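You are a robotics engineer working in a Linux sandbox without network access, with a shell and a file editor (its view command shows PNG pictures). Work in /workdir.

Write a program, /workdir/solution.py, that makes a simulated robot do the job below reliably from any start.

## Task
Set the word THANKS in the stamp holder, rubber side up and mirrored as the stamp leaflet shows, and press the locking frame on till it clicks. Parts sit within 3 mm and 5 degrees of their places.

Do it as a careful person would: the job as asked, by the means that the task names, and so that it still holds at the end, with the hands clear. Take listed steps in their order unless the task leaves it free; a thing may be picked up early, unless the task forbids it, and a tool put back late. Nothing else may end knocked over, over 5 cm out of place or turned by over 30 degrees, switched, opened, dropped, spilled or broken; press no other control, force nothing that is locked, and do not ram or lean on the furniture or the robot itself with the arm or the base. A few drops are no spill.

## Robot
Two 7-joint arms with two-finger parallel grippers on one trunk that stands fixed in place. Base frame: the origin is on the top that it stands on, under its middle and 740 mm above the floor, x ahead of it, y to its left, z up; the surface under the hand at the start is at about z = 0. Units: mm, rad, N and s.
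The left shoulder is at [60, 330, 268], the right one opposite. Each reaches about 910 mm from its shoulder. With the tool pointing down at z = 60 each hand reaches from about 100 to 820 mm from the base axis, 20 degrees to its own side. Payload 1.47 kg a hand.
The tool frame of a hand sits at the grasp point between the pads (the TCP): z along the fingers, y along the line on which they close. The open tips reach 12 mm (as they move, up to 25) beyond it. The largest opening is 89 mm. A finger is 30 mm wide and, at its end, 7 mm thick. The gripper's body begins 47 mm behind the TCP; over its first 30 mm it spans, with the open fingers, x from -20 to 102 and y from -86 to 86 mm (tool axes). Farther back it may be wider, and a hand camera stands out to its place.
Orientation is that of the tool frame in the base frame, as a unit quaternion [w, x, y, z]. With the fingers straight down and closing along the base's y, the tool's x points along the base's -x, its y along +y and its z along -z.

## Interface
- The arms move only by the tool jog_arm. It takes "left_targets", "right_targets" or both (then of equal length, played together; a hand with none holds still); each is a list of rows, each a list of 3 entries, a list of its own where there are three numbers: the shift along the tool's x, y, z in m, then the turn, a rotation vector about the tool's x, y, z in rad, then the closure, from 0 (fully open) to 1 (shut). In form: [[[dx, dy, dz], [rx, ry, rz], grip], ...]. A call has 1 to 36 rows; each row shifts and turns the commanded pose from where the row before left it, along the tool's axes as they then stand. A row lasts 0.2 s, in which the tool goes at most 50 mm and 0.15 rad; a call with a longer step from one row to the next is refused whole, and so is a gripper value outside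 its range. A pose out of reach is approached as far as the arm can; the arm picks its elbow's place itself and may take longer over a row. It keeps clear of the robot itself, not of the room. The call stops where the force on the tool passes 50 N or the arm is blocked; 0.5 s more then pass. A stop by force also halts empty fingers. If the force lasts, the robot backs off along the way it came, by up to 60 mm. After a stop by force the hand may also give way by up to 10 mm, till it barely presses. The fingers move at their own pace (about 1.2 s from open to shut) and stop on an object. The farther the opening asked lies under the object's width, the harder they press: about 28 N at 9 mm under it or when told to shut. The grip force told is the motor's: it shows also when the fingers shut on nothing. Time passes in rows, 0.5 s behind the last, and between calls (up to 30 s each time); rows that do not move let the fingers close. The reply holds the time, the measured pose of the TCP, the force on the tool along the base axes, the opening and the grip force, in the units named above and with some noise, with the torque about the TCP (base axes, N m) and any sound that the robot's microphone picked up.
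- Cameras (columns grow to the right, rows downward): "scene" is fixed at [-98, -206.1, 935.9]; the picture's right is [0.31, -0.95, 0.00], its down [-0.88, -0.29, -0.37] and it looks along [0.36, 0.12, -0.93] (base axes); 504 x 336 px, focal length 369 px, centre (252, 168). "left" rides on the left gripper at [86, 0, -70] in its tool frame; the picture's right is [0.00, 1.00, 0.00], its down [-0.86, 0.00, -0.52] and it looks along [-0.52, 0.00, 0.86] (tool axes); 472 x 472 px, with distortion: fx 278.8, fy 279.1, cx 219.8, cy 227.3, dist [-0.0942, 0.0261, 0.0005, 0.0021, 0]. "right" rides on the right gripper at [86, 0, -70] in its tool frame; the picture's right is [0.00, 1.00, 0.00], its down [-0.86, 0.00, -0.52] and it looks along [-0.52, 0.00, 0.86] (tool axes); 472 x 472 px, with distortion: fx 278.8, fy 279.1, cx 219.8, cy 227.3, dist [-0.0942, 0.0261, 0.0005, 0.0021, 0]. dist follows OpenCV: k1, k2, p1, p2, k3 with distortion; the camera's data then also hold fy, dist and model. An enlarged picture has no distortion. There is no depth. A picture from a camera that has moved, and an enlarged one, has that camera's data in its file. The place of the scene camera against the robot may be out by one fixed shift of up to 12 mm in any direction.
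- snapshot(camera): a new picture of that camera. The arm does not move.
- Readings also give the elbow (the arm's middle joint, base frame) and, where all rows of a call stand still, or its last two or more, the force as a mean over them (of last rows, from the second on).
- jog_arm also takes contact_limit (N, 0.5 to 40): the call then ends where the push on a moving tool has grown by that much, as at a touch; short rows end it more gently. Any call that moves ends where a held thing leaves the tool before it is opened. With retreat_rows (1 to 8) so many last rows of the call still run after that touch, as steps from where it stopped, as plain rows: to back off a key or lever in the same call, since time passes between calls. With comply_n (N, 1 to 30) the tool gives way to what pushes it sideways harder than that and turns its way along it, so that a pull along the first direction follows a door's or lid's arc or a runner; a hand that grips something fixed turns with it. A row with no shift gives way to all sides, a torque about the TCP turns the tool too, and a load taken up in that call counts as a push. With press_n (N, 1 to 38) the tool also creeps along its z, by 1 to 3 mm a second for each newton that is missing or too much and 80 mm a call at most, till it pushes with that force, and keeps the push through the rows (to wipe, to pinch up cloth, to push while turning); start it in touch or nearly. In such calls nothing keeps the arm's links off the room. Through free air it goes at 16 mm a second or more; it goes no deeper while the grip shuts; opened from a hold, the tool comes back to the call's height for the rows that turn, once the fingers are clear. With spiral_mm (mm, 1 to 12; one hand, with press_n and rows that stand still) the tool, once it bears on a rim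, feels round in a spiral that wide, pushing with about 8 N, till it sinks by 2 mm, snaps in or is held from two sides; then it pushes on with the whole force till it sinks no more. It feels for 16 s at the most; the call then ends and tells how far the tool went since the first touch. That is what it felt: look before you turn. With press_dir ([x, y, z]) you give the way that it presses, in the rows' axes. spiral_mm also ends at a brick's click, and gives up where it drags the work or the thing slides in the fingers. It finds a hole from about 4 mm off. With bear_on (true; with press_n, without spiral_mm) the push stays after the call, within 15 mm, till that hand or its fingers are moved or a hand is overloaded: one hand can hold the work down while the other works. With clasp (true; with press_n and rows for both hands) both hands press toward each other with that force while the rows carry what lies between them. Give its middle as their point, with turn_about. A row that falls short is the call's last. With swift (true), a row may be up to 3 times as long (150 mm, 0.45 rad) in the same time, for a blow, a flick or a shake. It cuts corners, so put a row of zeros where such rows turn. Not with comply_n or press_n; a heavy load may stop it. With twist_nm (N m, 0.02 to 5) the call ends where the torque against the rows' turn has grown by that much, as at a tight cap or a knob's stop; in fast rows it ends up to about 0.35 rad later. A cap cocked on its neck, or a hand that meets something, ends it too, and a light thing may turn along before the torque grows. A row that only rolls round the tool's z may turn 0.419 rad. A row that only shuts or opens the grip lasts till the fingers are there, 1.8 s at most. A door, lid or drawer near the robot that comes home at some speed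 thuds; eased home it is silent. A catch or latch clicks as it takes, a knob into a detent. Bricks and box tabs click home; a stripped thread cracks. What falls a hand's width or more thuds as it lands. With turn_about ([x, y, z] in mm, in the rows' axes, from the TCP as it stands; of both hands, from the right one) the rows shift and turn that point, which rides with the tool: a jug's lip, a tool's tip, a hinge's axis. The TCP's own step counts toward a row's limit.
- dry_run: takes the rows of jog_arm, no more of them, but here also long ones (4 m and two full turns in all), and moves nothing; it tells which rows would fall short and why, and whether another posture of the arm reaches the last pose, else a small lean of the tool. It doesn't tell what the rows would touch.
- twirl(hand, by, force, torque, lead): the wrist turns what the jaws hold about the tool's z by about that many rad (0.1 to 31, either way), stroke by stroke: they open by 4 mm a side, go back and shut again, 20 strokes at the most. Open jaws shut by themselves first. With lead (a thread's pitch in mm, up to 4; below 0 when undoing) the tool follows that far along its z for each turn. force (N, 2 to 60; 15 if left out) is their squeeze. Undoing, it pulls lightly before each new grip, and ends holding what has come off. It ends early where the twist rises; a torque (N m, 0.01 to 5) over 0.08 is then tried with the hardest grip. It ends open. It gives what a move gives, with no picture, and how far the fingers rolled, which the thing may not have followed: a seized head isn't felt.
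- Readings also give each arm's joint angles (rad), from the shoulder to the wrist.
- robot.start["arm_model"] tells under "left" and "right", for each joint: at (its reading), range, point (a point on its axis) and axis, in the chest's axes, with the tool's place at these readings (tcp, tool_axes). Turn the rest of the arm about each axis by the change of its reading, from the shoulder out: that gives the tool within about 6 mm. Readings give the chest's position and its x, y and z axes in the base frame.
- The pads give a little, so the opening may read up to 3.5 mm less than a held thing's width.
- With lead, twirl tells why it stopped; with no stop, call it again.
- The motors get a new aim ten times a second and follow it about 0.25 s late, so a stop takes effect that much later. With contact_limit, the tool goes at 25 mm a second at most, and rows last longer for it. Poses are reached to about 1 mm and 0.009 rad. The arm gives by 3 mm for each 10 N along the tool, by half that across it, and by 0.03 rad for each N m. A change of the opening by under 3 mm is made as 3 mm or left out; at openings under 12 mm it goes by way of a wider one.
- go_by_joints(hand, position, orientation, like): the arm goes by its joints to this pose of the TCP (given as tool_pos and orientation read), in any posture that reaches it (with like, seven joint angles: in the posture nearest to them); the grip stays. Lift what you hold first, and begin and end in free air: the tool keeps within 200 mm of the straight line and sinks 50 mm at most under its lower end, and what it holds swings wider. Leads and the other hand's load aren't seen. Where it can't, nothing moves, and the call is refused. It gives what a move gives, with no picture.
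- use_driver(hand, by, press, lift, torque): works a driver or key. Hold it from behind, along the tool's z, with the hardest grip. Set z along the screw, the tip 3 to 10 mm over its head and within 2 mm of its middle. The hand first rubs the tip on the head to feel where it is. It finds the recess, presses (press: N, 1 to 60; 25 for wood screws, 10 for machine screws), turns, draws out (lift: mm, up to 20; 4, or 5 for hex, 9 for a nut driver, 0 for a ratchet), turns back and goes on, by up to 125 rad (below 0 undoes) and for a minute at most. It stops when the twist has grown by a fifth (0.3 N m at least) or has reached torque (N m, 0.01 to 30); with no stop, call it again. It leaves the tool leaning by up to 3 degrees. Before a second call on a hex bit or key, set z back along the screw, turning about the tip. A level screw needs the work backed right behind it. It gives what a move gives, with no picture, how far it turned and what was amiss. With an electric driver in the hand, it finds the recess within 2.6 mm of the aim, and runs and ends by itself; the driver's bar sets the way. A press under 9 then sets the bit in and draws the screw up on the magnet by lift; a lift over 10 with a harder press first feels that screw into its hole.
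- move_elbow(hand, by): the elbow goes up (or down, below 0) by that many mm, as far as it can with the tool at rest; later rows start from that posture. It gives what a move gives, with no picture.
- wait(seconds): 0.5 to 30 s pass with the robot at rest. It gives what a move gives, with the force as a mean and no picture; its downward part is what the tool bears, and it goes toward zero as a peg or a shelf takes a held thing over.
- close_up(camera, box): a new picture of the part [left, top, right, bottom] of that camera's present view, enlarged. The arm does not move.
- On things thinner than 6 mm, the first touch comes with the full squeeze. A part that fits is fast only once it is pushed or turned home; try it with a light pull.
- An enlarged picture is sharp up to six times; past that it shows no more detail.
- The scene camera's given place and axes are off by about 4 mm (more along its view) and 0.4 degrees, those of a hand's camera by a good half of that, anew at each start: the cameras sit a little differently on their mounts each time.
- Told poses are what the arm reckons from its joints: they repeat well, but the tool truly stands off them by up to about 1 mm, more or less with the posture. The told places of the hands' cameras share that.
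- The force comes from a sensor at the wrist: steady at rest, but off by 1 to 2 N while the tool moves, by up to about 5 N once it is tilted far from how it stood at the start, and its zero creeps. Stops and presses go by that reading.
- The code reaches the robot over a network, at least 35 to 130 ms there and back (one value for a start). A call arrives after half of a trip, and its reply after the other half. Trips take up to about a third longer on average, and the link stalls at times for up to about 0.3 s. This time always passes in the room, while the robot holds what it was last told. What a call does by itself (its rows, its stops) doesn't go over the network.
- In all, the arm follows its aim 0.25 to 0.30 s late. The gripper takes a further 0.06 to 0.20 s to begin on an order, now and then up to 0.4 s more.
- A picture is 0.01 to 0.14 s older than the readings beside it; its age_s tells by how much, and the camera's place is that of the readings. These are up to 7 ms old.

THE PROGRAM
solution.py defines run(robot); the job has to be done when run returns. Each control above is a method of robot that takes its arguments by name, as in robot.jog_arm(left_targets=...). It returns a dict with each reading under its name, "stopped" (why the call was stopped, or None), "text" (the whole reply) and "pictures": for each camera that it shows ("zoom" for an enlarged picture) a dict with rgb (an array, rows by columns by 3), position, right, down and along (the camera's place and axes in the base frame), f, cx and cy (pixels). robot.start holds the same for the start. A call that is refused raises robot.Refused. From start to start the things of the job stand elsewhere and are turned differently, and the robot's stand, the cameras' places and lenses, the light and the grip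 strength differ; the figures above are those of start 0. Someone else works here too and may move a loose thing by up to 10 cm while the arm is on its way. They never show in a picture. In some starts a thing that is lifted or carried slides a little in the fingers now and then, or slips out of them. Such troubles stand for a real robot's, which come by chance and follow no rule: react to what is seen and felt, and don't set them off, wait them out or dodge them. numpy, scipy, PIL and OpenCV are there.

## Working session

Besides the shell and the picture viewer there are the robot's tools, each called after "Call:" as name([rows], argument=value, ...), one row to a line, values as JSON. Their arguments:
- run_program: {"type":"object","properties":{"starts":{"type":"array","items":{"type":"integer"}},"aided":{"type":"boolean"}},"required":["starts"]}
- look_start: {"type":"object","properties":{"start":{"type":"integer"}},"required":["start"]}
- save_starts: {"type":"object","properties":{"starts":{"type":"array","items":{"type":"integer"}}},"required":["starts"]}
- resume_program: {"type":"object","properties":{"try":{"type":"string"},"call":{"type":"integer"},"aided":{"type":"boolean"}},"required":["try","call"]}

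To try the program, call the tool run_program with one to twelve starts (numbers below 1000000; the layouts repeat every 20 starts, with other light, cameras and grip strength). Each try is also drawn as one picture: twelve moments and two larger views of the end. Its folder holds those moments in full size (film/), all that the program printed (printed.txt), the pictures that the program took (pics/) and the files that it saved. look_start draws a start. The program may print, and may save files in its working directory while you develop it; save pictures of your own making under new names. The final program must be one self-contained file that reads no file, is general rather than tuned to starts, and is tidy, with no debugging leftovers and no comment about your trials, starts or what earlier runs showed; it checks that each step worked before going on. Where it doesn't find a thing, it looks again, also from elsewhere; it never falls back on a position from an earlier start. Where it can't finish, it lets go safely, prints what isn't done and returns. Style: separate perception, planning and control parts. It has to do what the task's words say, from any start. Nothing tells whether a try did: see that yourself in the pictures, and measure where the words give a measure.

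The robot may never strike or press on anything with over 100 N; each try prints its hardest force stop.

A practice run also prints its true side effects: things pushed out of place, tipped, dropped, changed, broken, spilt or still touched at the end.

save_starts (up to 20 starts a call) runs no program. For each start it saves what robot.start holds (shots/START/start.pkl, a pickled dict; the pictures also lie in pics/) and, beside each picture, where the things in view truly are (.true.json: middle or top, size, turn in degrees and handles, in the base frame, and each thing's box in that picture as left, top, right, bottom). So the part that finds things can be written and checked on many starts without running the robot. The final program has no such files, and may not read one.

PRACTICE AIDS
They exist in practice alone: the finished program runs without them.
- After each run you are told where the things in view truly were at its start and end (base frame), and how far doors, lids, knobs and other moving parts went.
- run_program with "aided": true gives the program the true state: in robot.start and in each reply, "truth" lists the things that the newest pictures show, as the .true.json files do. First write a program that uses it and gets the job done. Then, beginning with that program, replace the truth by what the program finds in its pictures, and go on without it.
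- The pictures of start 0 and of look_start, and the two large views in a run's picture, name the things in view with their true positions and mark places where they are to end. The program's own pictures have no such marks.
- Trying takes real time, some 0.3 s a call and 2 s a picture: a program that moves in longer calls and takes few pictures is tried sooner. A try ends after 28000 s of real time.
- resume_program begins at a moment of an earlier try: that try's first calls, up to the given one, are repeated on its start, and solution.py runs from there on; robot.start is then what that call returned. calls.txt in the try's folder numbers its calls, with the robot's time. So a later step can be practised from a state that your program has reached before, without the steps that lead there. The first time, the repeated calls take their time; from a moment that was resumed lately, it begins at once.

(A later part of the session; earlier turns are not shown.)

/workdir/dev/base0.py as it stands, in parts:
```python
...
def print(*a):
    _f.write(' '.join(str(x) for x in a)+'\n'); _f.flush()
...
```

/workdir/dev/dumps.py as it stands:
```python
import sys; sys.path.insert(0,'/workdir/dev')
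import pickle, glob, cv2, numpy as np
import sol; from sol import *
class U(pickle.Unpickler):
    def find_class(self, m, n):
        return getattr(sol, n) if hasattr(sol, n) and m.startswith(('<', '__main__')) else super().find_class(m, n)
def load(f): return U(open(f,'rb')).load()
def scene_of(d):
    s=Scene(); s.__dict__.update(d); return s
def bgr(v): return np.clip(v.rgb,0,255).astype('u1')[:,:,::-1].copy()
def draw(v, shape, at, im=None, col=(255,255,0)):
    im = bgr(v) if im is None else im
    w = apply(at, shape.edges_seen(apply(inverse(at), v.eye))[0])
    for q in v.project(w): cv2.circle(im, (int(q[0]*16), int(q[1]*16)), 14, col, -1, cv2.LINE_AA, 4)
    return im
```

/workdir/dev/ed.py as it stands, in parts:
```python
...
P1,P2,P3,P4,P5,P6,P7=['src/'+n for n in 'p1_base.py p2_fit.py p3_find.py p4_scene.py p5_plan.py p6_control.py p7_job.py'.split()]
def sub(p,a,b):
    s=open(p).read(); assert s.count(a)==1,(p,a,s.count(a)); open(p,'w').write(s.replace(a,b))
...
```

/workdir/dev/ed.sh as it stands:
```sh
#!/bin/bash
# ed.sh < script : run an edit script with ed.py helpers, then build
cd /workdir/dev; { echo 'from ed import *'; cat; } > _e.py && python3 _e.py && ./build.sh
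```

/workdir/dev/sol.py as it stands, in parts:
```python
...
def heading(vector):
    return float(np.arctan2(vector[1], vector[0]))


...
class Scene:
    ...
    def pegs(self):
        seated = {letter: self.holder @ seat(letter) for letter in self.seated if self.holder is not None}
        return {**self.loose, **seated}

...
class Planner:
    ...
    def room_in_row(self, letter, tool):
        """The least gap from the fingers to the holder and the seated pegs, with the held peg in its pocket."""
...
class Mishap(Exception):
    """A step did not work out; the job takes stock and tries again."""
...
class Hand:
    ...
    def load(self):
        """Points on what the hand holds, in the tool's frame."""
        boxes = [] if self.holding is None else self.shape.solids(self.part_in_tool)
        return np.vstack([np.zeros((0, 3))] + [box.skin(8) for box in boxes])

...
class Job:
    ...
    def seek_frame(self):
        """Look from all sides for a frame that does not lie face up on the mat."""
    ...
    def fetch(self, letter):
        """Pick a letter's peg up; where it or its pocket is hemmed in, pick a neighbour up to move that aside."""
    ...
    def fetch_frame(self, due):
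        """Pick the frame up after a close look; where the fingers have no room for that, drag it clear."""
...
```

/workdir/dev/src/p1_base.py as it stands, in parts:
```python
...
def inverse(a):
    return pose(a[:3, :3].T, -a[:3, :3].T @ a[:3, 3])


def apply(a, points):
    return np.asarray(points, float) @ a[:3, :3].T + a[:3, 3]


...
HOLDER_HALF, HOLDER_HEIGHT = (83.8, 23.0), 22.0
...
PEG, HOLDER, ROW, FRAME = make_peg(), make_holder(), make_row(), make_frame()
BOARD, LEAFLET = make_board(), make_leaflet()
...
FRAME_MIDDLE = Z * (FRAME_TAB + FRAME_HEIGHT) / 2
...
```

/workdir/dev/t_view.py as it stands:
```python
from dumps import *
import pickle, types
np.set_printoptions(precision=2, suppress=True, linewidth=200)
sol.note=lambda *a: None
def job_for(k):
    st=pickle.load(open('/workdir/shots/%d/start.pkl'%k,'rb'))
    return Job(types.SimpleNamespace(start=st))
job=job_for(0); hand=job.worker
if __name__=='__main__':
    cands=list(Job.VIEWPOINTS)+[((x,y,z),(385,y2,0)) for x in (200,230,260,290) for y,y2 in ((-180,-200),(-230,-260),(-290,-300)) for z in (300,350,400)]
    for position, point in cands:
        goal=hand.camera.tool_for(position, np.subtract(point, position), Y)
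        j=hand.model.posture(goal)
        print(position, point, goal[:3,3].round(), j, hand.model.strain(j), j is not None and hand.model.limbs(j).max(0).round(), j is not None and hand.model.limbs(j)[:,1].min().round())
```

```bash
cd /workdir/runs/056_start111; n=$(grep -n MISHAP log.txt | head -1 | cut -d: -f1); sed -n "$((n-14)),$((n+50))p" log.txt | grep -v "^  jog.*op 8[89]" | cut -c1-170; ls | grep -c png; ls *.png *.jpg 2>/dev/null | tail -3; cat ../../dev/src/p9_dev.py | head -20 | cut -c1-200
```

```text
  jog r 1 {} [295.1  50.2  99. ] q [ 1.04  0.11 -0.02  2.33 -0.04  0.68 -0.55] F [0.9, 0.0, -0.2] op 60.10 None 
hover frame insert right [-0.  -0.  33.5] 60.00
  snap 69
frame [295.99  49.73  22.7 ] [-0.03 -0.    1.  ] 1.00 509 -0.80
  jog r 1 {} [296.3  49.7  85.5] q [ 1.04  0.14 -0.01  2.33 -0.04  0.66 -0.55] F [0.6, 0.1, -0.2] op 60.10 None 
  jog r 9 {'contact_limit': 5} [294.7  49.5  43. ] q [ 1.03  0.24 -0.01  2.35 -0.04  0.53 -0.54] F [0.8, 0.5, -0.6] op 60.10 None 
  jog r 1 {} [295.2  49.9  43.2] q [ 1.03  0.24 -0.01  2.35 -0.05  0.53 -0.54] F [0.8, -0.2, 0.0] op 46.00 None 
  jog r 3 {} [295.5  49.5  98.2] q [ 1.02  0.11  0.    2.33 -0.04  0.68 -0.55] F [0.5, 0.3, -0.4] op 46.00 None 
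  snap 70
  snap 71
held [0.88 0.52 0.54] [ 1.79 -0.11 -0.18] 0.71 577
  jog r 1 {} [295.3  48.8 104.5] q [ 1.02  0.09  0.    2.32 -0.04  0.7  -0.55] F [1.0, 0.3, -0.6] op 46.00 None 
  swing r [208.   49.4 105.1] q [ 1.11 -0.02  0.1   2.46 -0.04  0.69 -0.33] [-0.1  0.   0.1  0.   0.  -0.   0. ] None 
  jog r 1 {} [208.2  49.6 101.9] q [ 1.11 -0.01  0.1   2.46 -0.04  0.68 -0.33] F [0.8, 0.6, -0.5] op 19.10 stopped in row 1 (right hand): the held thing left the tool; th
MISHAP Mishap('the right arm was stopped on its way: stopped in row 1 (right hand): the held thing left the tool; the commanded pose is now the measured one')
  jog r 1 {} [208.3  50.3 105.4] q [ 1.11 -0.02  0.1   2.45 -0.04  0.69 -0.33] F [0.9, 0.1, -0.3] op 0.00 None 
  swing r [252.3 -52.7 389.1] q [ 0.84 -0.45 -0.01  2.01  0.18  1.59 -2.35] [ 0.01 -0.   -0.    0.    0.   -0.    0.  ] None 
bar 22.00 0.45 [212.2   48.39  32.  ]
  snap 72
holder False [210.    47.39   9.75] [ -0.01  -0.01 -89.9 ] 0.44 212
  snap 73
holder True [209.92  50.48   9.37] [ -0.01   0.05 -90.04] 0.33 816
  snap 74
holder False [210.2   47.56   8.38] [ -0.     0.01 -89.9 ] 0.43 244
  snap 75
holder True [209.36  50.61   9.5 ] [  0.11   0.11 -89.21] 0.32 816
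bar 16.00 0.41 [206.21  53.72  26.  ]
  snap 76
frame [207.82  56.03  23.  ] [-0.  0.  1.] 0.89 194 -11.60
  swing r [263.9  83.6 316.7] q [ 0.9  -0.1   0.09  1.92  0.26  1.3  -2.3 ] [-0.09 -0.    0.09 -0.    0.01  0.   -0.01] None 
bar 22.00 0.46 [212.13  50.39  32.  ]
  snap 77
holder False [210.25  50.16  10.2 ] [  0.     0.   -89.92] 0.44 200
  snap 78
holder True [206.36  50.4    9.36] [ -0.02  -0.01 -91.05] 0.35 807
  snap 79
holder False [210.22  50.15  10.36] [ -0.     0.01 -89.93] 0.44 243
  snap 80
holder True [209.09  50.44   9.27] [  0.04   0.02 -90.  ] 0.35 807
bar 16.00 0.36 [206.27  55.71  26.  ]
  snap 81
frame [207.74  55.62  23.07] [-0. -0.  1.] 0.81 109 -11.50
  swing r [ 270.4 -205.7  321.2] q [ 0.57 -0.69 -0.02  2.34 -0.02  1.62 -2.55] [ 0.03 -0.   -0.02  0.   -0.01  0.    0.  ] None 
bar 22.00 0.48 [209.71  39.58  32.  ]
  snap 82
holder False [209.72  40.99   9.88] [  0.02  -0.01 -89.9 ] 0.53 162
  snap 83
holder True [208.77  49.63  10.13] [ -0.06  -0.04 -92.43] 0.31 452
  snap 84
holder False [209.74  41.08   9.75] [  0.02  -0.   -89.92] 0.57 158
  snap 85
holder True [214.72  48.04  10.55] [ -0.    -0.05 -91.02] 0.28 507
bar 16.00 0.37 [210.04 163.65  26.  ]
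  snap 86
frame [210.04 163.65  23.  ] [0. 0. 1.] 0.00 0 -11.40
  swing r [260.   39.7 199.5] q [ 1.1  -0.13 -0.02  2.26 -0.01  1.01 -2.54] [ 0.02  0.01 -0.02 -0.01 -0.    0.01  0.01] None 
  swing r [336.3 214.3 217.8] q [ 0.98  0.39 -0.01  1.62  0.49  1.06 -2.57] [ 0.01  0.   -0.01 -0.   -0.    0.01  0.  ] None 
bar 22.00 0.38 [363.86   3.66  32.  ]
  snap 87
holder False [213.16  50.36   5.85] [  0.    -0.09 -89.88] 0.63 66
  snap 88
holder True [205.6   51.27  11.23] [ -0.01   0.03 -91.04] 0.38 121
  snap 89
holder False [362.46  13.35   9.98] [  0.    -0.   -89.05] 0.14 30
1
snap229.jpg
snap230.jpg
snap231.jpg
_log = None  # DEV
def note(*a):  # DEV
    global _log  # DEV
    if _log is None: _log = open('log.txt', 'w'); np.set_printoptions(precision=2, suppress=True, linewidth=250)  # DEV
    _log.write(' '.join(('%.2f' % x if isinstance(x, float) else str(np.array(x)) if isinstance(x, tuple) else str(x)) for x in a) + '\n'); _log.flush()  # DEV
def extras(r):  # DEV
    return ' / '.join(l for l in r['text'].split('\n') if l and not l.startswith(('left_', 'right_', 'chest', 'clock', 'right joints', 'left joints', 'stopped in row')))[:300]  # DEV
_snaps = 0  # DEV
def snap(view, things, blockers=()):  # DEV
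    global _snaps  # DEV
    im = np.clip(view.rgb, 0, 255).astype('u1')[:, :, ::-1].copy()  # DEV
    for shape, at in things:  # DEV
        w = apply(at, shape.edges_seen(apply(inverse(at), view.eye))[0]); w = w[view.shows(w, blockers=blockers)]  # DEV
        for q in view.project(w): cv2.circle(im, (int(q[0] * 16), int(q[1] * 16)), 14, (255, 255, 0), -1, cv2.LINE_AA, 4)  # DEV
    cv2.imwrite('snap%03d.jpg' % _snaps, im); note('  snap', _snaps); _snaps += 1  # DEV
_dumps = 0  # DEV
def dump(name, *things):  # DEV
    global _dumps  # DEV
    import pickle  # DEV
    if _dumps < 200: pickle.dump(things, open('%s%03d.pkl' % (name, _dumps), 'wb'))  # DEV
```

View /workdir/runs/056_start111/film.png

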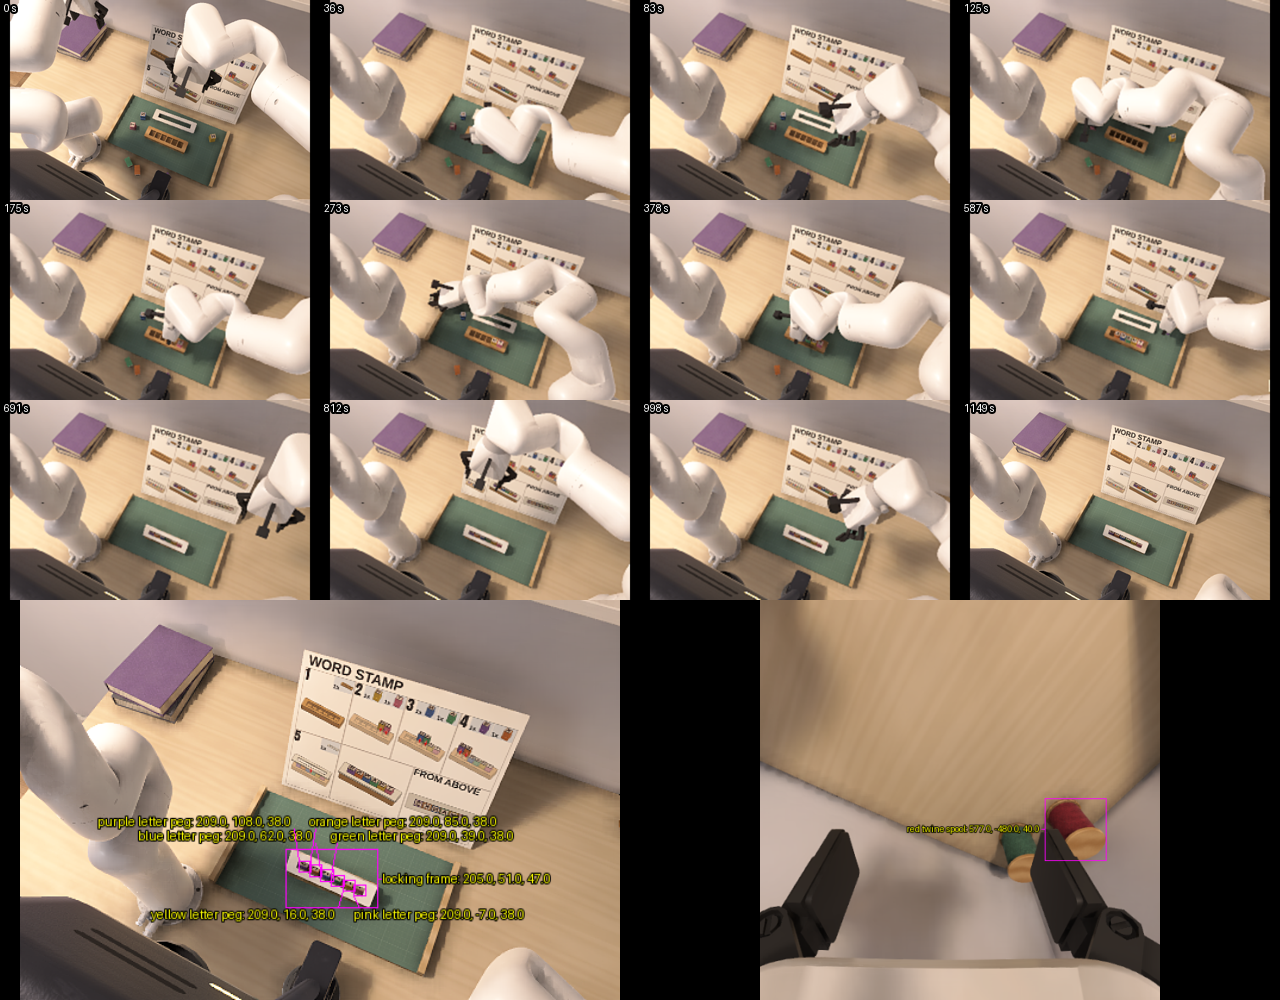

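```bash
cd /workdir/dev; ./ed.sh <<'E'
sub(P7, '''        if missing & {BOARD, LEAFLET, HOLDER}:
            raise Mishap('the board, the leaflet or the holder was not found')
        if FRAME in missing:
            self.seek_frame()
''', '''        if FRAME in missing and scene.holder is not None:
            self.seek_frame()
        if missing & {BOARD, LEAFLET} or HOLDER in missing and not scene.frame_hides_holder():
            raise Mishap('the board, the leaflet or the holder was not found')
''')
sub(P7, '''        elif letter:
            self.fetch(letter)
''', '''        elif scene.frame_hides_holder():
            self.word_checked = False
            self.fetch_frame(due=False)
        elif letter:
            self.fetch(letter)
''')
sub(P4, '''    def frame_height(self):''', '''    def frame_hides_holder(self):
        """Whether the frame lies on top of the holder or the word, rather than down around the pegs."""
        if self.frame is None or self.holder is None or self.frame_height() <= 6:
            return False
        middle = apply(inverse(self.holder) @ self.frame, FRAME_MIDDLE)
        return bool((np.abs(middle[:2]) < np.add(HOLDER_HALF, 12)).all())

    def frame_height(self):''')
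sub(P3, 'range(4, 53, 8)', 'range(4, 61, 8)')
E
grep -n "HOLDER_HALF\b.*=\|^FRAME_\|^PEG_" src/p1_base.py; cat x_drop.py; grep -n "hover frame" ../runs/056_start111/log.txt; grep -n "go_by" ../runs/056_start111/calls.txt | awk '$2>600 && $2<690'; grep -v "^  jog\|snap\|^  swing\|^held\|^holder\|lined\|PLUNGE\|^room\|seated\|  peg\|calib" ../runs/056_start116/log.txt | cut -c1-150 | tail -50
```

```text
201:PEG_FOOT, PEG_BODY, PEG_PAD, PEG_LETTER = (10.0, 12.0), (10.0, 9.0), (8.8, 7.8), (6.0, 6.6)
202:PEG_SHOULDER, PEG_BODY_TOP, PEG_PAD_TOP, PEG_HEIGHT = 11.6, 33.0, 34.2, 35.6
203:HOLDER_HALF, HOLDER_HEIGHT = (83.8, 23.0), 22.0
205:FRAME_HALF, FRAME_WINDOW = (88.0, 23.0), (68.3, 9.5)
206:FRAME_TAB, FRAME_HEIGHT = 10.0, 16.0
343:PEG_MIDDLE = np.array([0, 0, PEG_HEIGHT / 2])
344:PEG_CORNERS = np.vstack([box.corners() for box in PEG.boxes])
346:PEG_SKIN = np.vstack([box.skin(6) for box in PEG.solids(np.eye(4), -SKIN_DEPTH)[:2]] + [Z * (PEG_HEIGHT - SKIN_DEPTH)])
347:FRAME_CORNERS = np.array([(x * FRAME_WINDOW[0], y * FRAME_WINDOW[1], FRAME_TAB) for x in (-1, 1) for y in (-1, 1)])
348:FRAME_SKIN = np.vstack([box.skin(6) for box in FRAME.solids(np.eye(4), -SKIN_DEPTH)])
349:FRAME_MIDDLE = Z * (FRAME_TAB + FRAME_HEIGHT) / 2
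350:FRAME_OVER = pose(turn(X * np.pi), 2 * FRAME_MIDDLE)  # turns the frame over and leaves its plate in place
351:FRAME_SEAT = pose(at=(0, 0, HOLDER_HEIGHT - FRAME_TAB))
class DropJob(Job):
    drops = 5
    def lay_frame_on(self, hand):
        import random, time
        if self.drops == 0: return Job.lay_frame_on(self, hand)
        self.drops -= 1
        rng = random.Random(time.time())
        offset, along, speed = rng.uniform(0, 38), rng.uniform(-20, 20), rng.uniform(3, 25)
        drop_frame(self, offset, along, speed)
        hand.arm.rise(80); hand.arm.rest(); hand.camera.look()
        t = true_frame(self)
        print('DROP', round(offset), round(along), round(speed), t and (t['centre'], t['yaw'], t['tilt'])); note('DROP', t)
        raise Mishap('dropped')
def run(robot):
    job = resumed_job(robot, DropJob)
    job.STEPS_PER_PART = 60
    scene = job.scene
    scene.holder = level_pose(309, 0, MAT_TOP, -np.pi/2); scene.board = level_pose(327, 0, 0, -np.pi/2)
    job.back_off = lambda: None
    job.work(); job.report()
475:hover frame insert right [-0.  -0.  33.5] 60.00
614:614 627.0 s go_by_joints
628:628 632.0 s go_by_joints
644:644 645.0 s go_by_joints
653:653 654.1 s go_by_joints
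662:662 667.3 s go_by_joints
671:671 680.4 s go_by_joints
bar 22.00 0.85 [309.86 -51.67  32.  ]
bar 16.00 0.90 [397.73 -51.86  26.  ]
frame [395.46 -52.73  29.24] [-0.01 -0.    1.  ] 0.97 533 6.10
mount [ 2.34 -0.74  5.15] [ 0.2  -0.    0.03] [309.34 -49.54  10.62]
bar 22.00 0.86 [309.44 -50.35  32.  ]
bar 16.00 0.91 [395.52 -48.6   26.  ]
frame [394.41 -49.45  25.81] [0. 0. 1.] 0.93 533 2.80
survey {'T': array([224., -54.,  28.]), 'H': array([ 408., -190.,   28.]), 'A': array([260., -18.,  28.]), 'N': array([244., 140.,  28.]), 'K': array(
hover T insert right tip [ 1.5  0.  16.8] tool z [-0.  0. -1.] [223.39 -54.46  10.  ] [0.25 0.01] 0.85
hover H insert right tip [-4.5 -0.  24.8] tool z [-0. -0. -1.] [ 407.98 -189.85   10.  ] [0.3  0.01] 0.87
set down stand [178.  96.   0.]
hover H insert right tip [-4.5 -0.  24.8] tool z [ 0. -0. -1.] [177.87  95.88   0.  ] [0.18 0.  ] 0.90
set down stand [178.  96.   0.]
hover H insert right tip [-4.5 -0.  24.8] tool z [ 0. -0. -1.] [178.08  96.23   0.  ] [0.25 0.  ] 0.90
set down stand [178.  96.   0.]
hover H insert right tip [-4.5 -0.  24.8] tool z [ 0. -0. -1.] [177.96  95.62   0.  ] [0.38 0.  ] 0.90
hover A insert right tip [-4.5 -0.  24.8] tool z [ 0.  0. -1.] [259.4 -18.3  10. ] [0.41 0.  ] 0.89
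hover N insert right tip [ 4.5  0.  24.8] tool z [ 0. -0. -1.] [243.65 139.6   10.  ] [0.69 0.  ] 0.91
MISHAP Mishap('the fingers shut to 0.0 mm')
bar 22.00 0.78 [309.51 -49.6   32.  ]
bar 16.00 0.91 [395.52 -48.6   26.  ]
frame [393.8  -49.54  25.92] [0.01 0.   1.  ] 0.93 533 2.80
survey {'N': array([242.,  82.,  28.]), 'K': array([313., 108.,  28.]), 'S': array([230.,  46.,  28.])} [309.1  -49.94  11.25] 0
hover N insert right tip [ 4.5  0.  24.8] tool z [ 0.  0. -1.] [241.73  82.49  10.  ] [0.32 0.01] 0.87
set down stand [178.  96.   0.]
hover N insert right tip [ 4.5  0.  24.8] tool z [-0. -0. -1.] [178.23  94.62  -0.  ] [1.4  0.01] 0.89
set down stand [178.  96.   0.]
hover N insert right tip [ 4.5  0.  24.8] tool z [-0. -0. -1.] [178.89  95.66  -0.  ] [0.95 0.01] 0.90
set down stand [178.  96.   0.]
hover N insert right tip [ 4.5  0.  24.8] tool z [ 0. -0. -1.] [178.02  95.73   0.  ] [0.28 0.01] 0.89
set down stand [178.  96.   0.]
hover N insert right tip [ 4.5  0.  24.8] tool z [ 0. -0. -1.] [177.82  95.61   0.  ] [0.43 0.02] 0.90
hover K insert right tip [-4.5 -0.  24.8] tool z [ 0. -0. -1.] [312.69 108.35  10.  ] [0.28 0.  ] 0.92
hover S insert right tip [ 4.5  0.  24.8] tool z [ 0.  0. -1.] [229.49  46.62  10.  ] [0.2 0. ] 0.93
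hover frame insert right [ 0.  -0.  33.5] 60.00
frame [395.41 -49.66  23.51] [ 0. -0.  1.] 1.00 509 0.30
frame [309.89 -49.58  36.66] [ 0. -0.  1.] 1.00 238 0.30
frame height 1.10
TOUCH frame [ 0.27  0.65 -1.64]
PRESS 24 [ 1.16  2.35 -0.04] 1
frame [310.23 -48.75  35.48] [ 0. -0.  1.] 1.00 240 -0.40
frame height -0.15
```

```bash
cd /workdir/runs/056_start116; grep "^hover\|^room\|^held\|^holder\|lined\|PLUNGE\|PUSH\|set down\|^calib\|^mount" log.txt | cut -c1-130 | sed -n 1,60p
```

```text
holder False [309.37 -52.49  16.72] [  0.1   -0.03 -90.18] 1.00 464
calib [310.46 -52.    15.47] 1.00
calib [307.05 -48.35  15.37] 1.00
calib [309.69 -47.11  15.97] 1.00
calib [311.7  -49.14  16.04] 1.00
mount [ 2.34 -0.74  5.15] [ 0.2  -0.    0.03] [309.34 -49.54  10.62]
holder False [309.32 -49.63  11.45] [  0.02   0.04 -90.18] 1.00 464
hover T insert right tip [ 1.5  0.  16.8] tool z [-0.  0. -1.] [223.39 -54.46  10.  ] [0.25 0.01] 0.85
held [-0.27  0.28 -0.1 ] [-0.08 -0.1   0.06] 0.90 127
held [ 0.08  0.08 -0.01] [-0.08  0.13 -0.05] 0.93 146
holder False [309.25 -49.47  10.28] [  0.01   0.02 -90.17] 1.00 400
room 4.70 1.00
held [ 0.05 -0.   -0.09] [-0.02 -0.07 -0.03] 0.95 146
holder False [309.3  -49.41  10.08] [  0.     0.01 -90.17] 1.00 369
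lined up 9 [-0.18 -0.07 -0.33] 0.21
PLUNGE [0 0] [-0.48  0.33 10.97]
held [ 0.01  0.01 -0.01] [-0.   -0.01 -0.05] 0.93 145
holder False [309.62 -49.42  10.23] [ -0.     0.02 -90.22] 0.98 352
lined up 4 [ 0.12 -0.08  0.22] 0.14
PLUNGE [0 0] [-0.49  0.52  0.32]
holder False [309.47 -49.13  10.35] [  0.02   0.03 -90.09] 1.00 438
hover H insert right tip [-4.5 -0.  24.8] tool z [-0. -0. -1.] [ 407.98 -189.85   10.  ] [0.3  0.01] 0.87
held [ 0.4  -1.55  0.23] [0.22 0.08 0.43] 0.95 171
held [ 0.04  0.08 -0.07] [-0.11 -0.01 -0.08] 0.93 164
holder False [309.51 -49.2   10.54] [  0.     0.02 -90.09] 1.00 396
room 0.20 1.00
set down stand [178.  96.   0.]
held [-0.11 -0.07  0.09] [ 0.05 -0.05 -0.06] 0.89 152
hover H insert right tip [-4.5 -0.  24.8] tool z [ 0. -0. -1.] [177.87  95.88   0.  ] [0.18 0.  ] 0.90
held [ 0.31 -0.69  0.32] [-0.1   0.05  0.14] 0.86 155
held [ 0.18 -0.04 -0.21] [-0.09 -0.04 -0.03] 0.97 166
holder False [309.73 -49.37  10.53] [  0.     0.02 -90.09] 1.00 396
room 0.64 1.00
set down stand [178.  96.   0.]
held [-0.08 -0.06  0.07] [ 0.03 -0.06  0.05] 0.88 155
hover H insert right tip [-4.5 -0.  24.8] tool z [ 0. -0. -1.] [178.08  96.23   0.  ] [0.25 0.  ] 0.90
held [-0.24 -0.47 -0.21] [-0.18  0.04  0.13] 0.91 155
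held [ 0.13 -0.08 -0.11] [0.18 0.04 0.05] 0.94 164
holder False [309.47 -49.28  10.51] [  0.01   0.02 -90.07] 1.00 388
room 0.72 1.00
set down stand [178.  96.   0.]
held [-0.22 -0.05  0.26] [0.   0.   0.07] 0.89 152
hover H insert right tip [-4.5 -0.  24.8] tool z [ 0. -0. -1.] [177.96  95.62   0.  ] [0.38 0.  ] 0.90
held [-0.36 -0.98  0.11] [-0.12  0.02 -0.15] 0.91 148
held [ 0.1  -0.07 -0.05] [0.16 0.08 0.09] 0.96 159
holder False [309.64 -49.1   10.44] [ -0.01   0.01 -90.09] 1.00 385
room 1.28 1.00
held [ 0.08 -0.03 -0.08] [ 0.02 -0.07  0.06] 0.88 160
holder False [309.61 -49.37  10.31] [ -0.01   0.   -90.07] 1.00 366
lined up 9 [0.24 0.18 0.06] 0.24
PLUNGE [0 0] [ 0.34  0.48 10.66]
held [-0.01 -0.02  0.  ] [0.07 0.02 0.12] 0.88 161
holder False [309.55 -49.22  10.52] [  0.01   0.02 -90.06] 0.98 372
lined up 6 [ 0.03 -0.18  0.25] 0.22
PLUNGE [0 0] [-0.27  0.42 -0.05]
holder False [309.91 -49.48  10.44] [ -0.01   0.   -90.01] 1.00 451
hover A insert right tip [-4.5 -0.  24.8] tool z [ 0.  0. -1.] [259.4 -18.3  10. ] [0.41 0.  ] 0.89
held [-0.    0.99 -0.12] [-0.41 -0.08  0.  ] 0.92 147
held [-0.05  0.04  0.05] [-0.   -0.01 -0.12] 0.92 151
holder False [309.56 -49.19  10.47] [  0.     0.02 -89.98] 1.00 342
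```

```bash
cd /workdir/runs/056_start116; grep -A7 "^hover [HN]" log.txt | grep "hover\|jog r 9\|op 18\|op 34" | cut -c1-120 | head -24; cd /workdir/dev; cat > t_room.py <<'E'
from t_view import *
job=job_for(216)
for f in sorted(glob.glob('/workdir/runs/056_start116/held*.pkl'))[3:22]:
    vs,l,tool,exp,sc,fit=load(f)
    job.scene.__dict__.update(sc)
    g=inverse(fit)@tool; g0=inverse(exp)
    print(f[-11:],l,'tip',apply(g,(0,0,25)),'exp',apply(g0,(0,0,25)),'z',g[:3,2],'room %.2f %.2f'%(job.planner.room_in_row(l,g),job.planner.room_in_row(l,g0)))
E
python t_room.py; grep -h "^room" ../runs/05*/log.txt | awk '{print int($2*2)/2}' | sort -n | uniq -c | tr '\n' ';'
```

```text
hover H insert right tip [-4.5 -0.  24.8] tool z [-0. -0. -1.] [ 407.98 -189.85   10.  ] [0.3  0.01] 0.87
  jog r 9 {'contact_limit': 5} [ 411.9 -191.    59.8] q [ 0.35  0.02  0.03  2.58 -0.01  0.54  0.49] F [-0.3, -0.1, 0.0] 
  jog r 1 {} [ 411.8 -190.8   59.5] q [ 0.35  0.02  0.03  2.58 -0.01  0.54  0.49] F [-0.3, 0.0, 0.3] op 18.00 None 
  jog r 3 {} [ 411.2 -191.   115.1] q [ 0.35 -0.12  0.03  2.54  0.    0.73  0.49] F [-0.4, 0.0, 0.0] op 18.00 None 
hover H insert right tip [-4.5 -0.  24.8] tool z [ 0. -0. -1.] [177.87  95.88   0.  ] [0.18 0.  ] 0.90
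  jog r 9 {'contact_limit': 5} [182.2  94.4  50.3] q [ 1.02  0.23  0.27  2.35 -0.1   0.57  1.72] F [-0.2, 0.0, 0.2] op 3
  jog r 1 {} [182.2  94.3  50.2] q [ 1.02  0.23  0.27  2.35 -0.1   0.57  1.72] F [-0.3, 0.1, 0.6] op 18.00 None 
  jog r 3 {} [181.9  94.3 105.4] q [ 1.    0.09  0.29  2.32 -0.04  0.73  1.67] F [-0.6, 0.2, 0.1] op 18.00 None 
hover H insert right tip [-4.5 -0.  24.8] tool z [ 0. -0. -1.] [178.08  96.23   0.  ] [0.25 0.  ] 0.90
  jog r 9 {'contact_limit': 5} [182.3  94.   50. ] q [ 0.99  0.23  0.29  2.35 -0.12  0.58  1.74] F [-0.2, 0.1, 0.0] op 3
  jog r 1 {} [181.9  94.1  49.8] q [ 0.99  0.23  0.29  2.35 -0.12  0.58  1.74] F [-0.3, 0.1, 0.1] op 18.00 None 
  jog r 3 {} [182.3  93.5 104.8] q [ 0.97  0.1   0.32  2.32 -0.04  0.73  1.68] F [-0.3, 0.2, 0.0] op 18.00 None 
hover H insert right tip [-4.5 -0.  24.8] tool z [ 0. -0. -1.] [177.96  95.62   0.  ] [0.38 0.  ] 0.90
  jog r 9 {'contact_limit': 5} [181.9  94.1  49.2] q [ 1.06  0.23  0.22  2.35 -0.09  0.58  1.71] F [-0.1, 0.2, 0.1] op 3
  jog r 1 {} [182.7  94.7  49.1] q [ 1.06  0.23  0.22  2.35 -0.09  0.58  1.71] F [-0.3, 0.1, 0.1] op 18.00 None 
  jog r 3 {} [181.9  94.  104.7] q [ 1.05  0.1   0.25  2.32 -0.04  0.73  1.67] F [-0.3, 0.4, 0.2] op 18.00 None 
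hover N insert right tip [ 4.5  0.  24.8] tool z [ 0. -0. -1.] [243.65 139.6   10.  ] [0.69 0.  ] 0.91
  jog r 9 {'contact_limit': 5} [247.3 142.   59.5] q [ 1.11  0.37  0.08  2.09 -0.04  0.69  0.62] F [-0.4, 0.1, 0.2] op 3
hover N insert right tip [ 4.5  0.  24.8] tool z [ 0.  0. -1.] [241.73  82.49  10.  ] [0.32 0.01] 0.87
  jog r 9 {'contact_limit': 5} [245.1  84.9  59.4] q [ 1.12  0.23  0.03  2.3  -0.01  0.61  0.53] F [-0.4, 0.2, 0.3] op 3
  jog r 1 {} [244.9  84.7  58.9] q [ 1.13  0.23  0.03  2.3  -0.02  0.62  0.55] F [0.0, 0.1, 0.1] op 18.00 None 
  jog r 3 {} [245.2  84.9 114.6] q [ 1.12  0.11  0.04  2.26 -0.02  0.77  0.54] F [-0.1, 0.2, 0.2] op 18.00 None 
hover N insert right tip [ 4.5  0.  24.8] tool z [-0. -0. -1.] [178.23  94.62  -0.  ] [1.4  0.01] 0.89
  jog r 9 {'contact_limit': 5} [182.1  93.2  50.4] q [ 1.02  0.22  0.27  2.35 -0.11  0.58  1.73] F [-0.1, -0.3, 0.0] op 
held010.pkl T tip [ 2.48  0.36 16.15] exp [ 2.47  0.37 16.16] z [-0. -0. -1.] room 4.09 4.10
held012.pkl H tip [-3.6   1.42 24.73] exp [-3.95  0.   24.5 ] z [-0.  0. -1.] room 1.62 2.04
held013.pkl H tip [-2.18  0.56 24.27] exp [-2.23  0.58 24.34] z [-0.  0. -1.] room 0.20 0.24
held014.pkl H tip [-4.05  0.82 24.53] exp [-3.97  0.76 24.44] z [-0.  0. -1.] room 2.11 2.02
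held016.pkl H tip [-4.26  0.72 25.51] exp [-4.54 -0.   25.2 ] z [ 0. -0. -1.] room 2.33 2.64
held017.pkl H tip [-2.56  0.27 25.18] exp [-2.76  0.18 25.39] z [ 0. -0. -1.] room 0.64 0.84
held018.pkl H tip [-4.11  0.9  25.37] exp [-4.05  0.86 25.29] z [ 0. -0. -1.] room 2.17 2.12
held020.pkl H tip [-4.64  0.53 24.58] exp [-4.38 -0.   24.8 ] z [-0. -0. -1.] room 2.70 2.46
held021.pkl H tip [-2.64  0.39 24.57] exp [-2.75  0.39 24.69] z [-0.  0. -1.] room 0.72 0.83
held022.pkl H tip [-4.51  0.97 24.88] exp [-4.29  0.93 24.62] z [ 0.  0. -1.] room 2.59 2.38
held024.pkl H tip [-5.19  1.05 24.21] exp [-4.83  0.   24.1 ] z [-0. -0. -1.] room 3.29 2.91
held025.pkl H tip [-3.17  0.32 23.92] exp [-3.23  0.32 23.97] z [-0.  0. -1.] room 1.28 1.31
held026.pkl H tip [-3.16  0.54 24.04] exp [-3.27  0.53 24.12] z [-0.  0. -1.] room 1.26 1.39
held027.pkl H tip [-2.76  0.56 23.73] exp [-2.74  0.57 23.73] z [-0.  0. -1.] room 0.84 0.84
held029.pkl A tip [-4.57 -0.82 24.09] exp [-4.6  0.  24.2] z [ 0.   -0.01 -1.  ] room 2.67 2.70
held030.pkl A tip [-4.29  0.55 23.98] exp [-4.25  0.59 23.93] z [ 0.   -0.01 -1.  ] room 2.40 2.34
held031.pkl A tip [-4.11  0.47 24.05] exp [-4.21  0.49 24.16] z [ 0.   -0.01 -1.  ] room 2.22 2.33
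held037.pkl N tip [ 3.43 -1.22 23.86] exp [ 3.92 -0.   23.9 ] z [ 0. -0. -1.] room 1.51 2.00
held038.pkl N tip [ 2.61 -0.65 23.77] exp [ 2.72 -0.61 23.89] z [ 0. -0. -1.] room 0.68 0.82
      5 0;      9 0.5;     10 1;     12 1.5;     15 2;     19 2.5;     24 3;     11 3.5;      5 4;      7 4.5;      5 5;      1 7;      1 8;      1 17;
```

```bash
cd /workdir/dev; cat > t_room2.py <<'E'
from t_view import *
import sys
for run in ('056_start116','056_start110','056_start119'):
  print(run)
  for f in sorted(glob.glob(f'/workdir/runs/{run}/held*.pkl'))[:30:2]:
    vs,l,tool,exp,sc,fit=load(f)
    m=inverse(tool)@vs[0]['told']
    print(f[-7:-4],l,tool[:3,3].round(),round(np.degrees(heading(tool[:3,0]))),'cam in tool',m[:3,3],'in base',tool[:3,:3]@(m[:3,3]-(86,0,-70)))
E
python t_room2.py | cut -c1-120
```

```text
056_start116
007 T [223. -54. 106.] -87 cam in tool [ 84.59   0.43 -70.5 ] in base [-0.5   1.39  0.49]
009 T [ 310. -109.   78.] 90 cam in tool [ 86.8   -0.55 -70.42] in base [-0.55  0.8   0.42]
012 H [ 411. -191.  115.] -6 cam in tool [ 85.39  -1.44 -70.02] in base [-0.45  1.5   0.02]
014 H [181.  94.  94.] -20 cam in tool [ 84.79  -0.84 -70.4 ] in base [-0.85  1.21  0.4 ]
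017 H [310. -80. 115.] 90 cam in tool [ 86.6   -0.1  -70.47] in base [-0.1   0.6   0.47]
020 H [182.  94. 105.] -20 cam in tool [ 84.75  -0.5  -70.5 ] in base [-1.    0.91  0.5 ]
022 H [181.  94.  95.] -20 cam in tool [ 84.82  -1.08 -70.5 ] in base [-0.74  1.42  0.5 ]
025 H [311. -78. 113.] 90 cam in tool [ 86.6   -0.14 -70.49] in base [-0.14  0.6   0.49]
027 H [310. -81.  85.] 90 cam in tool [ 86.9   -0.45 -70.62] in base [-0.44  0.9   0.62]
030 A [309. -56. 113.] 90 cam in tool [ 86.6   -0.39 -70.58] in base [-0.38  0.6   0.58]
037 N [245.  85. 114.] 36 cam in tool [ 86.06  -1.12 -70.34] in base [-0.6   0.94  0.33]
039 N [180.  94.  94.] -20 cam in tool [ 85.04  -1.03 -70.35] in base [-0.54  1.3   0.35]
042 N [311. -33. 115.] 90 cam in tool [ 86.7   -0.31 -70.48] in base [-0.31  0.7   0.48]
045 N [183.  94. 105.] -21 cam in tool [ 84.77  -0.81 -70.4 ] in base [-0.86  1.19  0.4 ]
047 N [180.  95.  95.] -20 cam in tool [ 84.94  -1.08 -70.38] in base [-0.62  1.38  0.39]
056_start110
007 T [234.  -4. 106.] -41 cam in tool [ 85.7    0.67 -70.78] in base [-0.66 -0.31  0.78]
009 T [ 309. -109.   78.] 90 cam in tool [ 85.11  -0.4  -70.39] in base [-0.4  -0.88  0.4 ]
012 H [308. -75. 112.] 90 cam in tool [ 85.15  -0.59 -70.53] in base [-0.59 -0.8   0.61]
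015 A [ 257. -234.  111.] -86 cam in tool [ 86.12   0.26 -70.25] in base [-0.26 -0.03  0.27]
018 A [313.  94. 115.] -40 cam in tool [ 85.92   0.61 -70.62] in base [-0.46 -0.41  0.62]
020 A [309. -56.  87.] 90 cam in tool [ 85.2   -0.16 -70.38] in base [-0.16 -0.8   0.37]
023 N [308. -34. 114.] 90 cam in tool [ 85.2   -0.16 -70.74] in base [-0.16 -0.8   0.74]
026 K [234.  84. 115.] 112 cam in tool [ 85.37  -0.37 -70.54] in base [-0.1  -0.73  0.54]
028 K [309. -10.  86.] 90 cam in tool [ 84.5   -0.56 -70.2 ] in base [-0.56 -1.5   0.2 ]
031 S [ 255. -116.  115.] 18 cam in tool [ 85.12   0.05 -70.36] in base [-0.82 -0.32  0.37]
033 S [309.  13.  86.] 90 cam in tool [ 85.1   -0.36 -70.24] in base [-0.35 -0.9   0.24]
035 F [309. -50.  98.] 90 cam in tool [ 85.5   -0.5  -70.46] in base [-0.5  -0.5   0.46]
056_start119
007 T [264. 162. 106.] -97 cam in tool [ 86.06  -0.69 -70.35] in base [ 0.68 -0.17  0.34]
009 T [308. -71.  78.] 90 cam in tool [ 85.18   1.01 -70.36] in base [ 1.01 -0.79  0.43]
012 H [309. -30. 114.] 90 cam in tool [ 85.41   0.72 -69.93] in base [ 0.73 -0.59 -0.06]
015 A [ 322. -135.  114.] 93 cam in tool [ 85.28   0.77 -70.42] in base [ 0.8  -0.68  0.42]
017 A [309.  -7.  86.] 90 cam in tool [ 85.71   0.88 -70.09] in base [ 0.88 -0.29  0.09]
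020 N [310.  16. 115.] 90 cam in tool [ 85.3    0.92 -70.44] in base [ 0.92 -0.7   0.44]
023 K [237.  77. 115.] 16 cam in tool [ 86.21   0.57 -70.31] in base [ 0.36 -0.49  0.31]
025 K [309.  41.  86.] 90 cam in tool [ 85.1    0.8  -70.88] in base [ 0.8  -0.9   0.88]
030 S [308.  62. 113.] 90 cam in tool [ 85.3    0.8  -70.48] in base [ 0.81 -0.7   0.48]
032 F [396.  -0.  98.] 92 cam in tool [ 85.42   0.66 -70.42] in base [ 0.68 -0.56  0.42]
034 F [310.   1.  83.] 90 cam in tool [ 85.01   0.78 -70.4 ] in base [ 0.77 -1.    0.4 ]
```

```bash
cd /workdir/dev; grep -n "def solve_mount" -A32 src/p2_fit.py src/p3_find.py | cut -d- -f3- | tail -34
```

```text
src/p2_fit.py:161:def solve_mount(views, fits):
    """The error of a hand camera's told pose, and the holder's pose, from views of it from several sides."""
    found = [match_edges(view, HOLDER, fit.pose, 0.6) for view, fit in zip(views, fits)]
    mean = np.mean([fit.pose[:3, 3] for fit in fits], axis=0)
    yaw = heading(fits[0].pose[:3, 0])
    prior = np.r_[[4.0] * 3, [0.006] * 3, 1e3, 1e3, 1.0, 1.0, np.tile([0.3] * 3 + [0.0015] * 3, len(views))]

    def unpack(v):
        return pose(turn(v[3:6]), v[:3]), level_pose(mean[0] + v[6], mean[1] + v[7], MAT_TOP + v[8], yaw + v[9])

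    def residuals(v):
        fix, holder = unpack(v)
        parts = [v / prior]
        for view, m, slack in zip(views, found, v[10:].reshape(-1, 6)):
            seen_at = view.pose @ inverse(view.told @ fix) @ holder @ pose(turn(slack[3:]), slack[:3])
            parts.append(np.arcsinh(m.misses(view, seen_at) / 0.5) * edge_weight(m.strength) * 0.3)
        return np.concatenate(parts)

    return unpack(least_squares(residuals, np.zeros(len(prior)), x_scale=np.minimum(prior, 1)).x)
```

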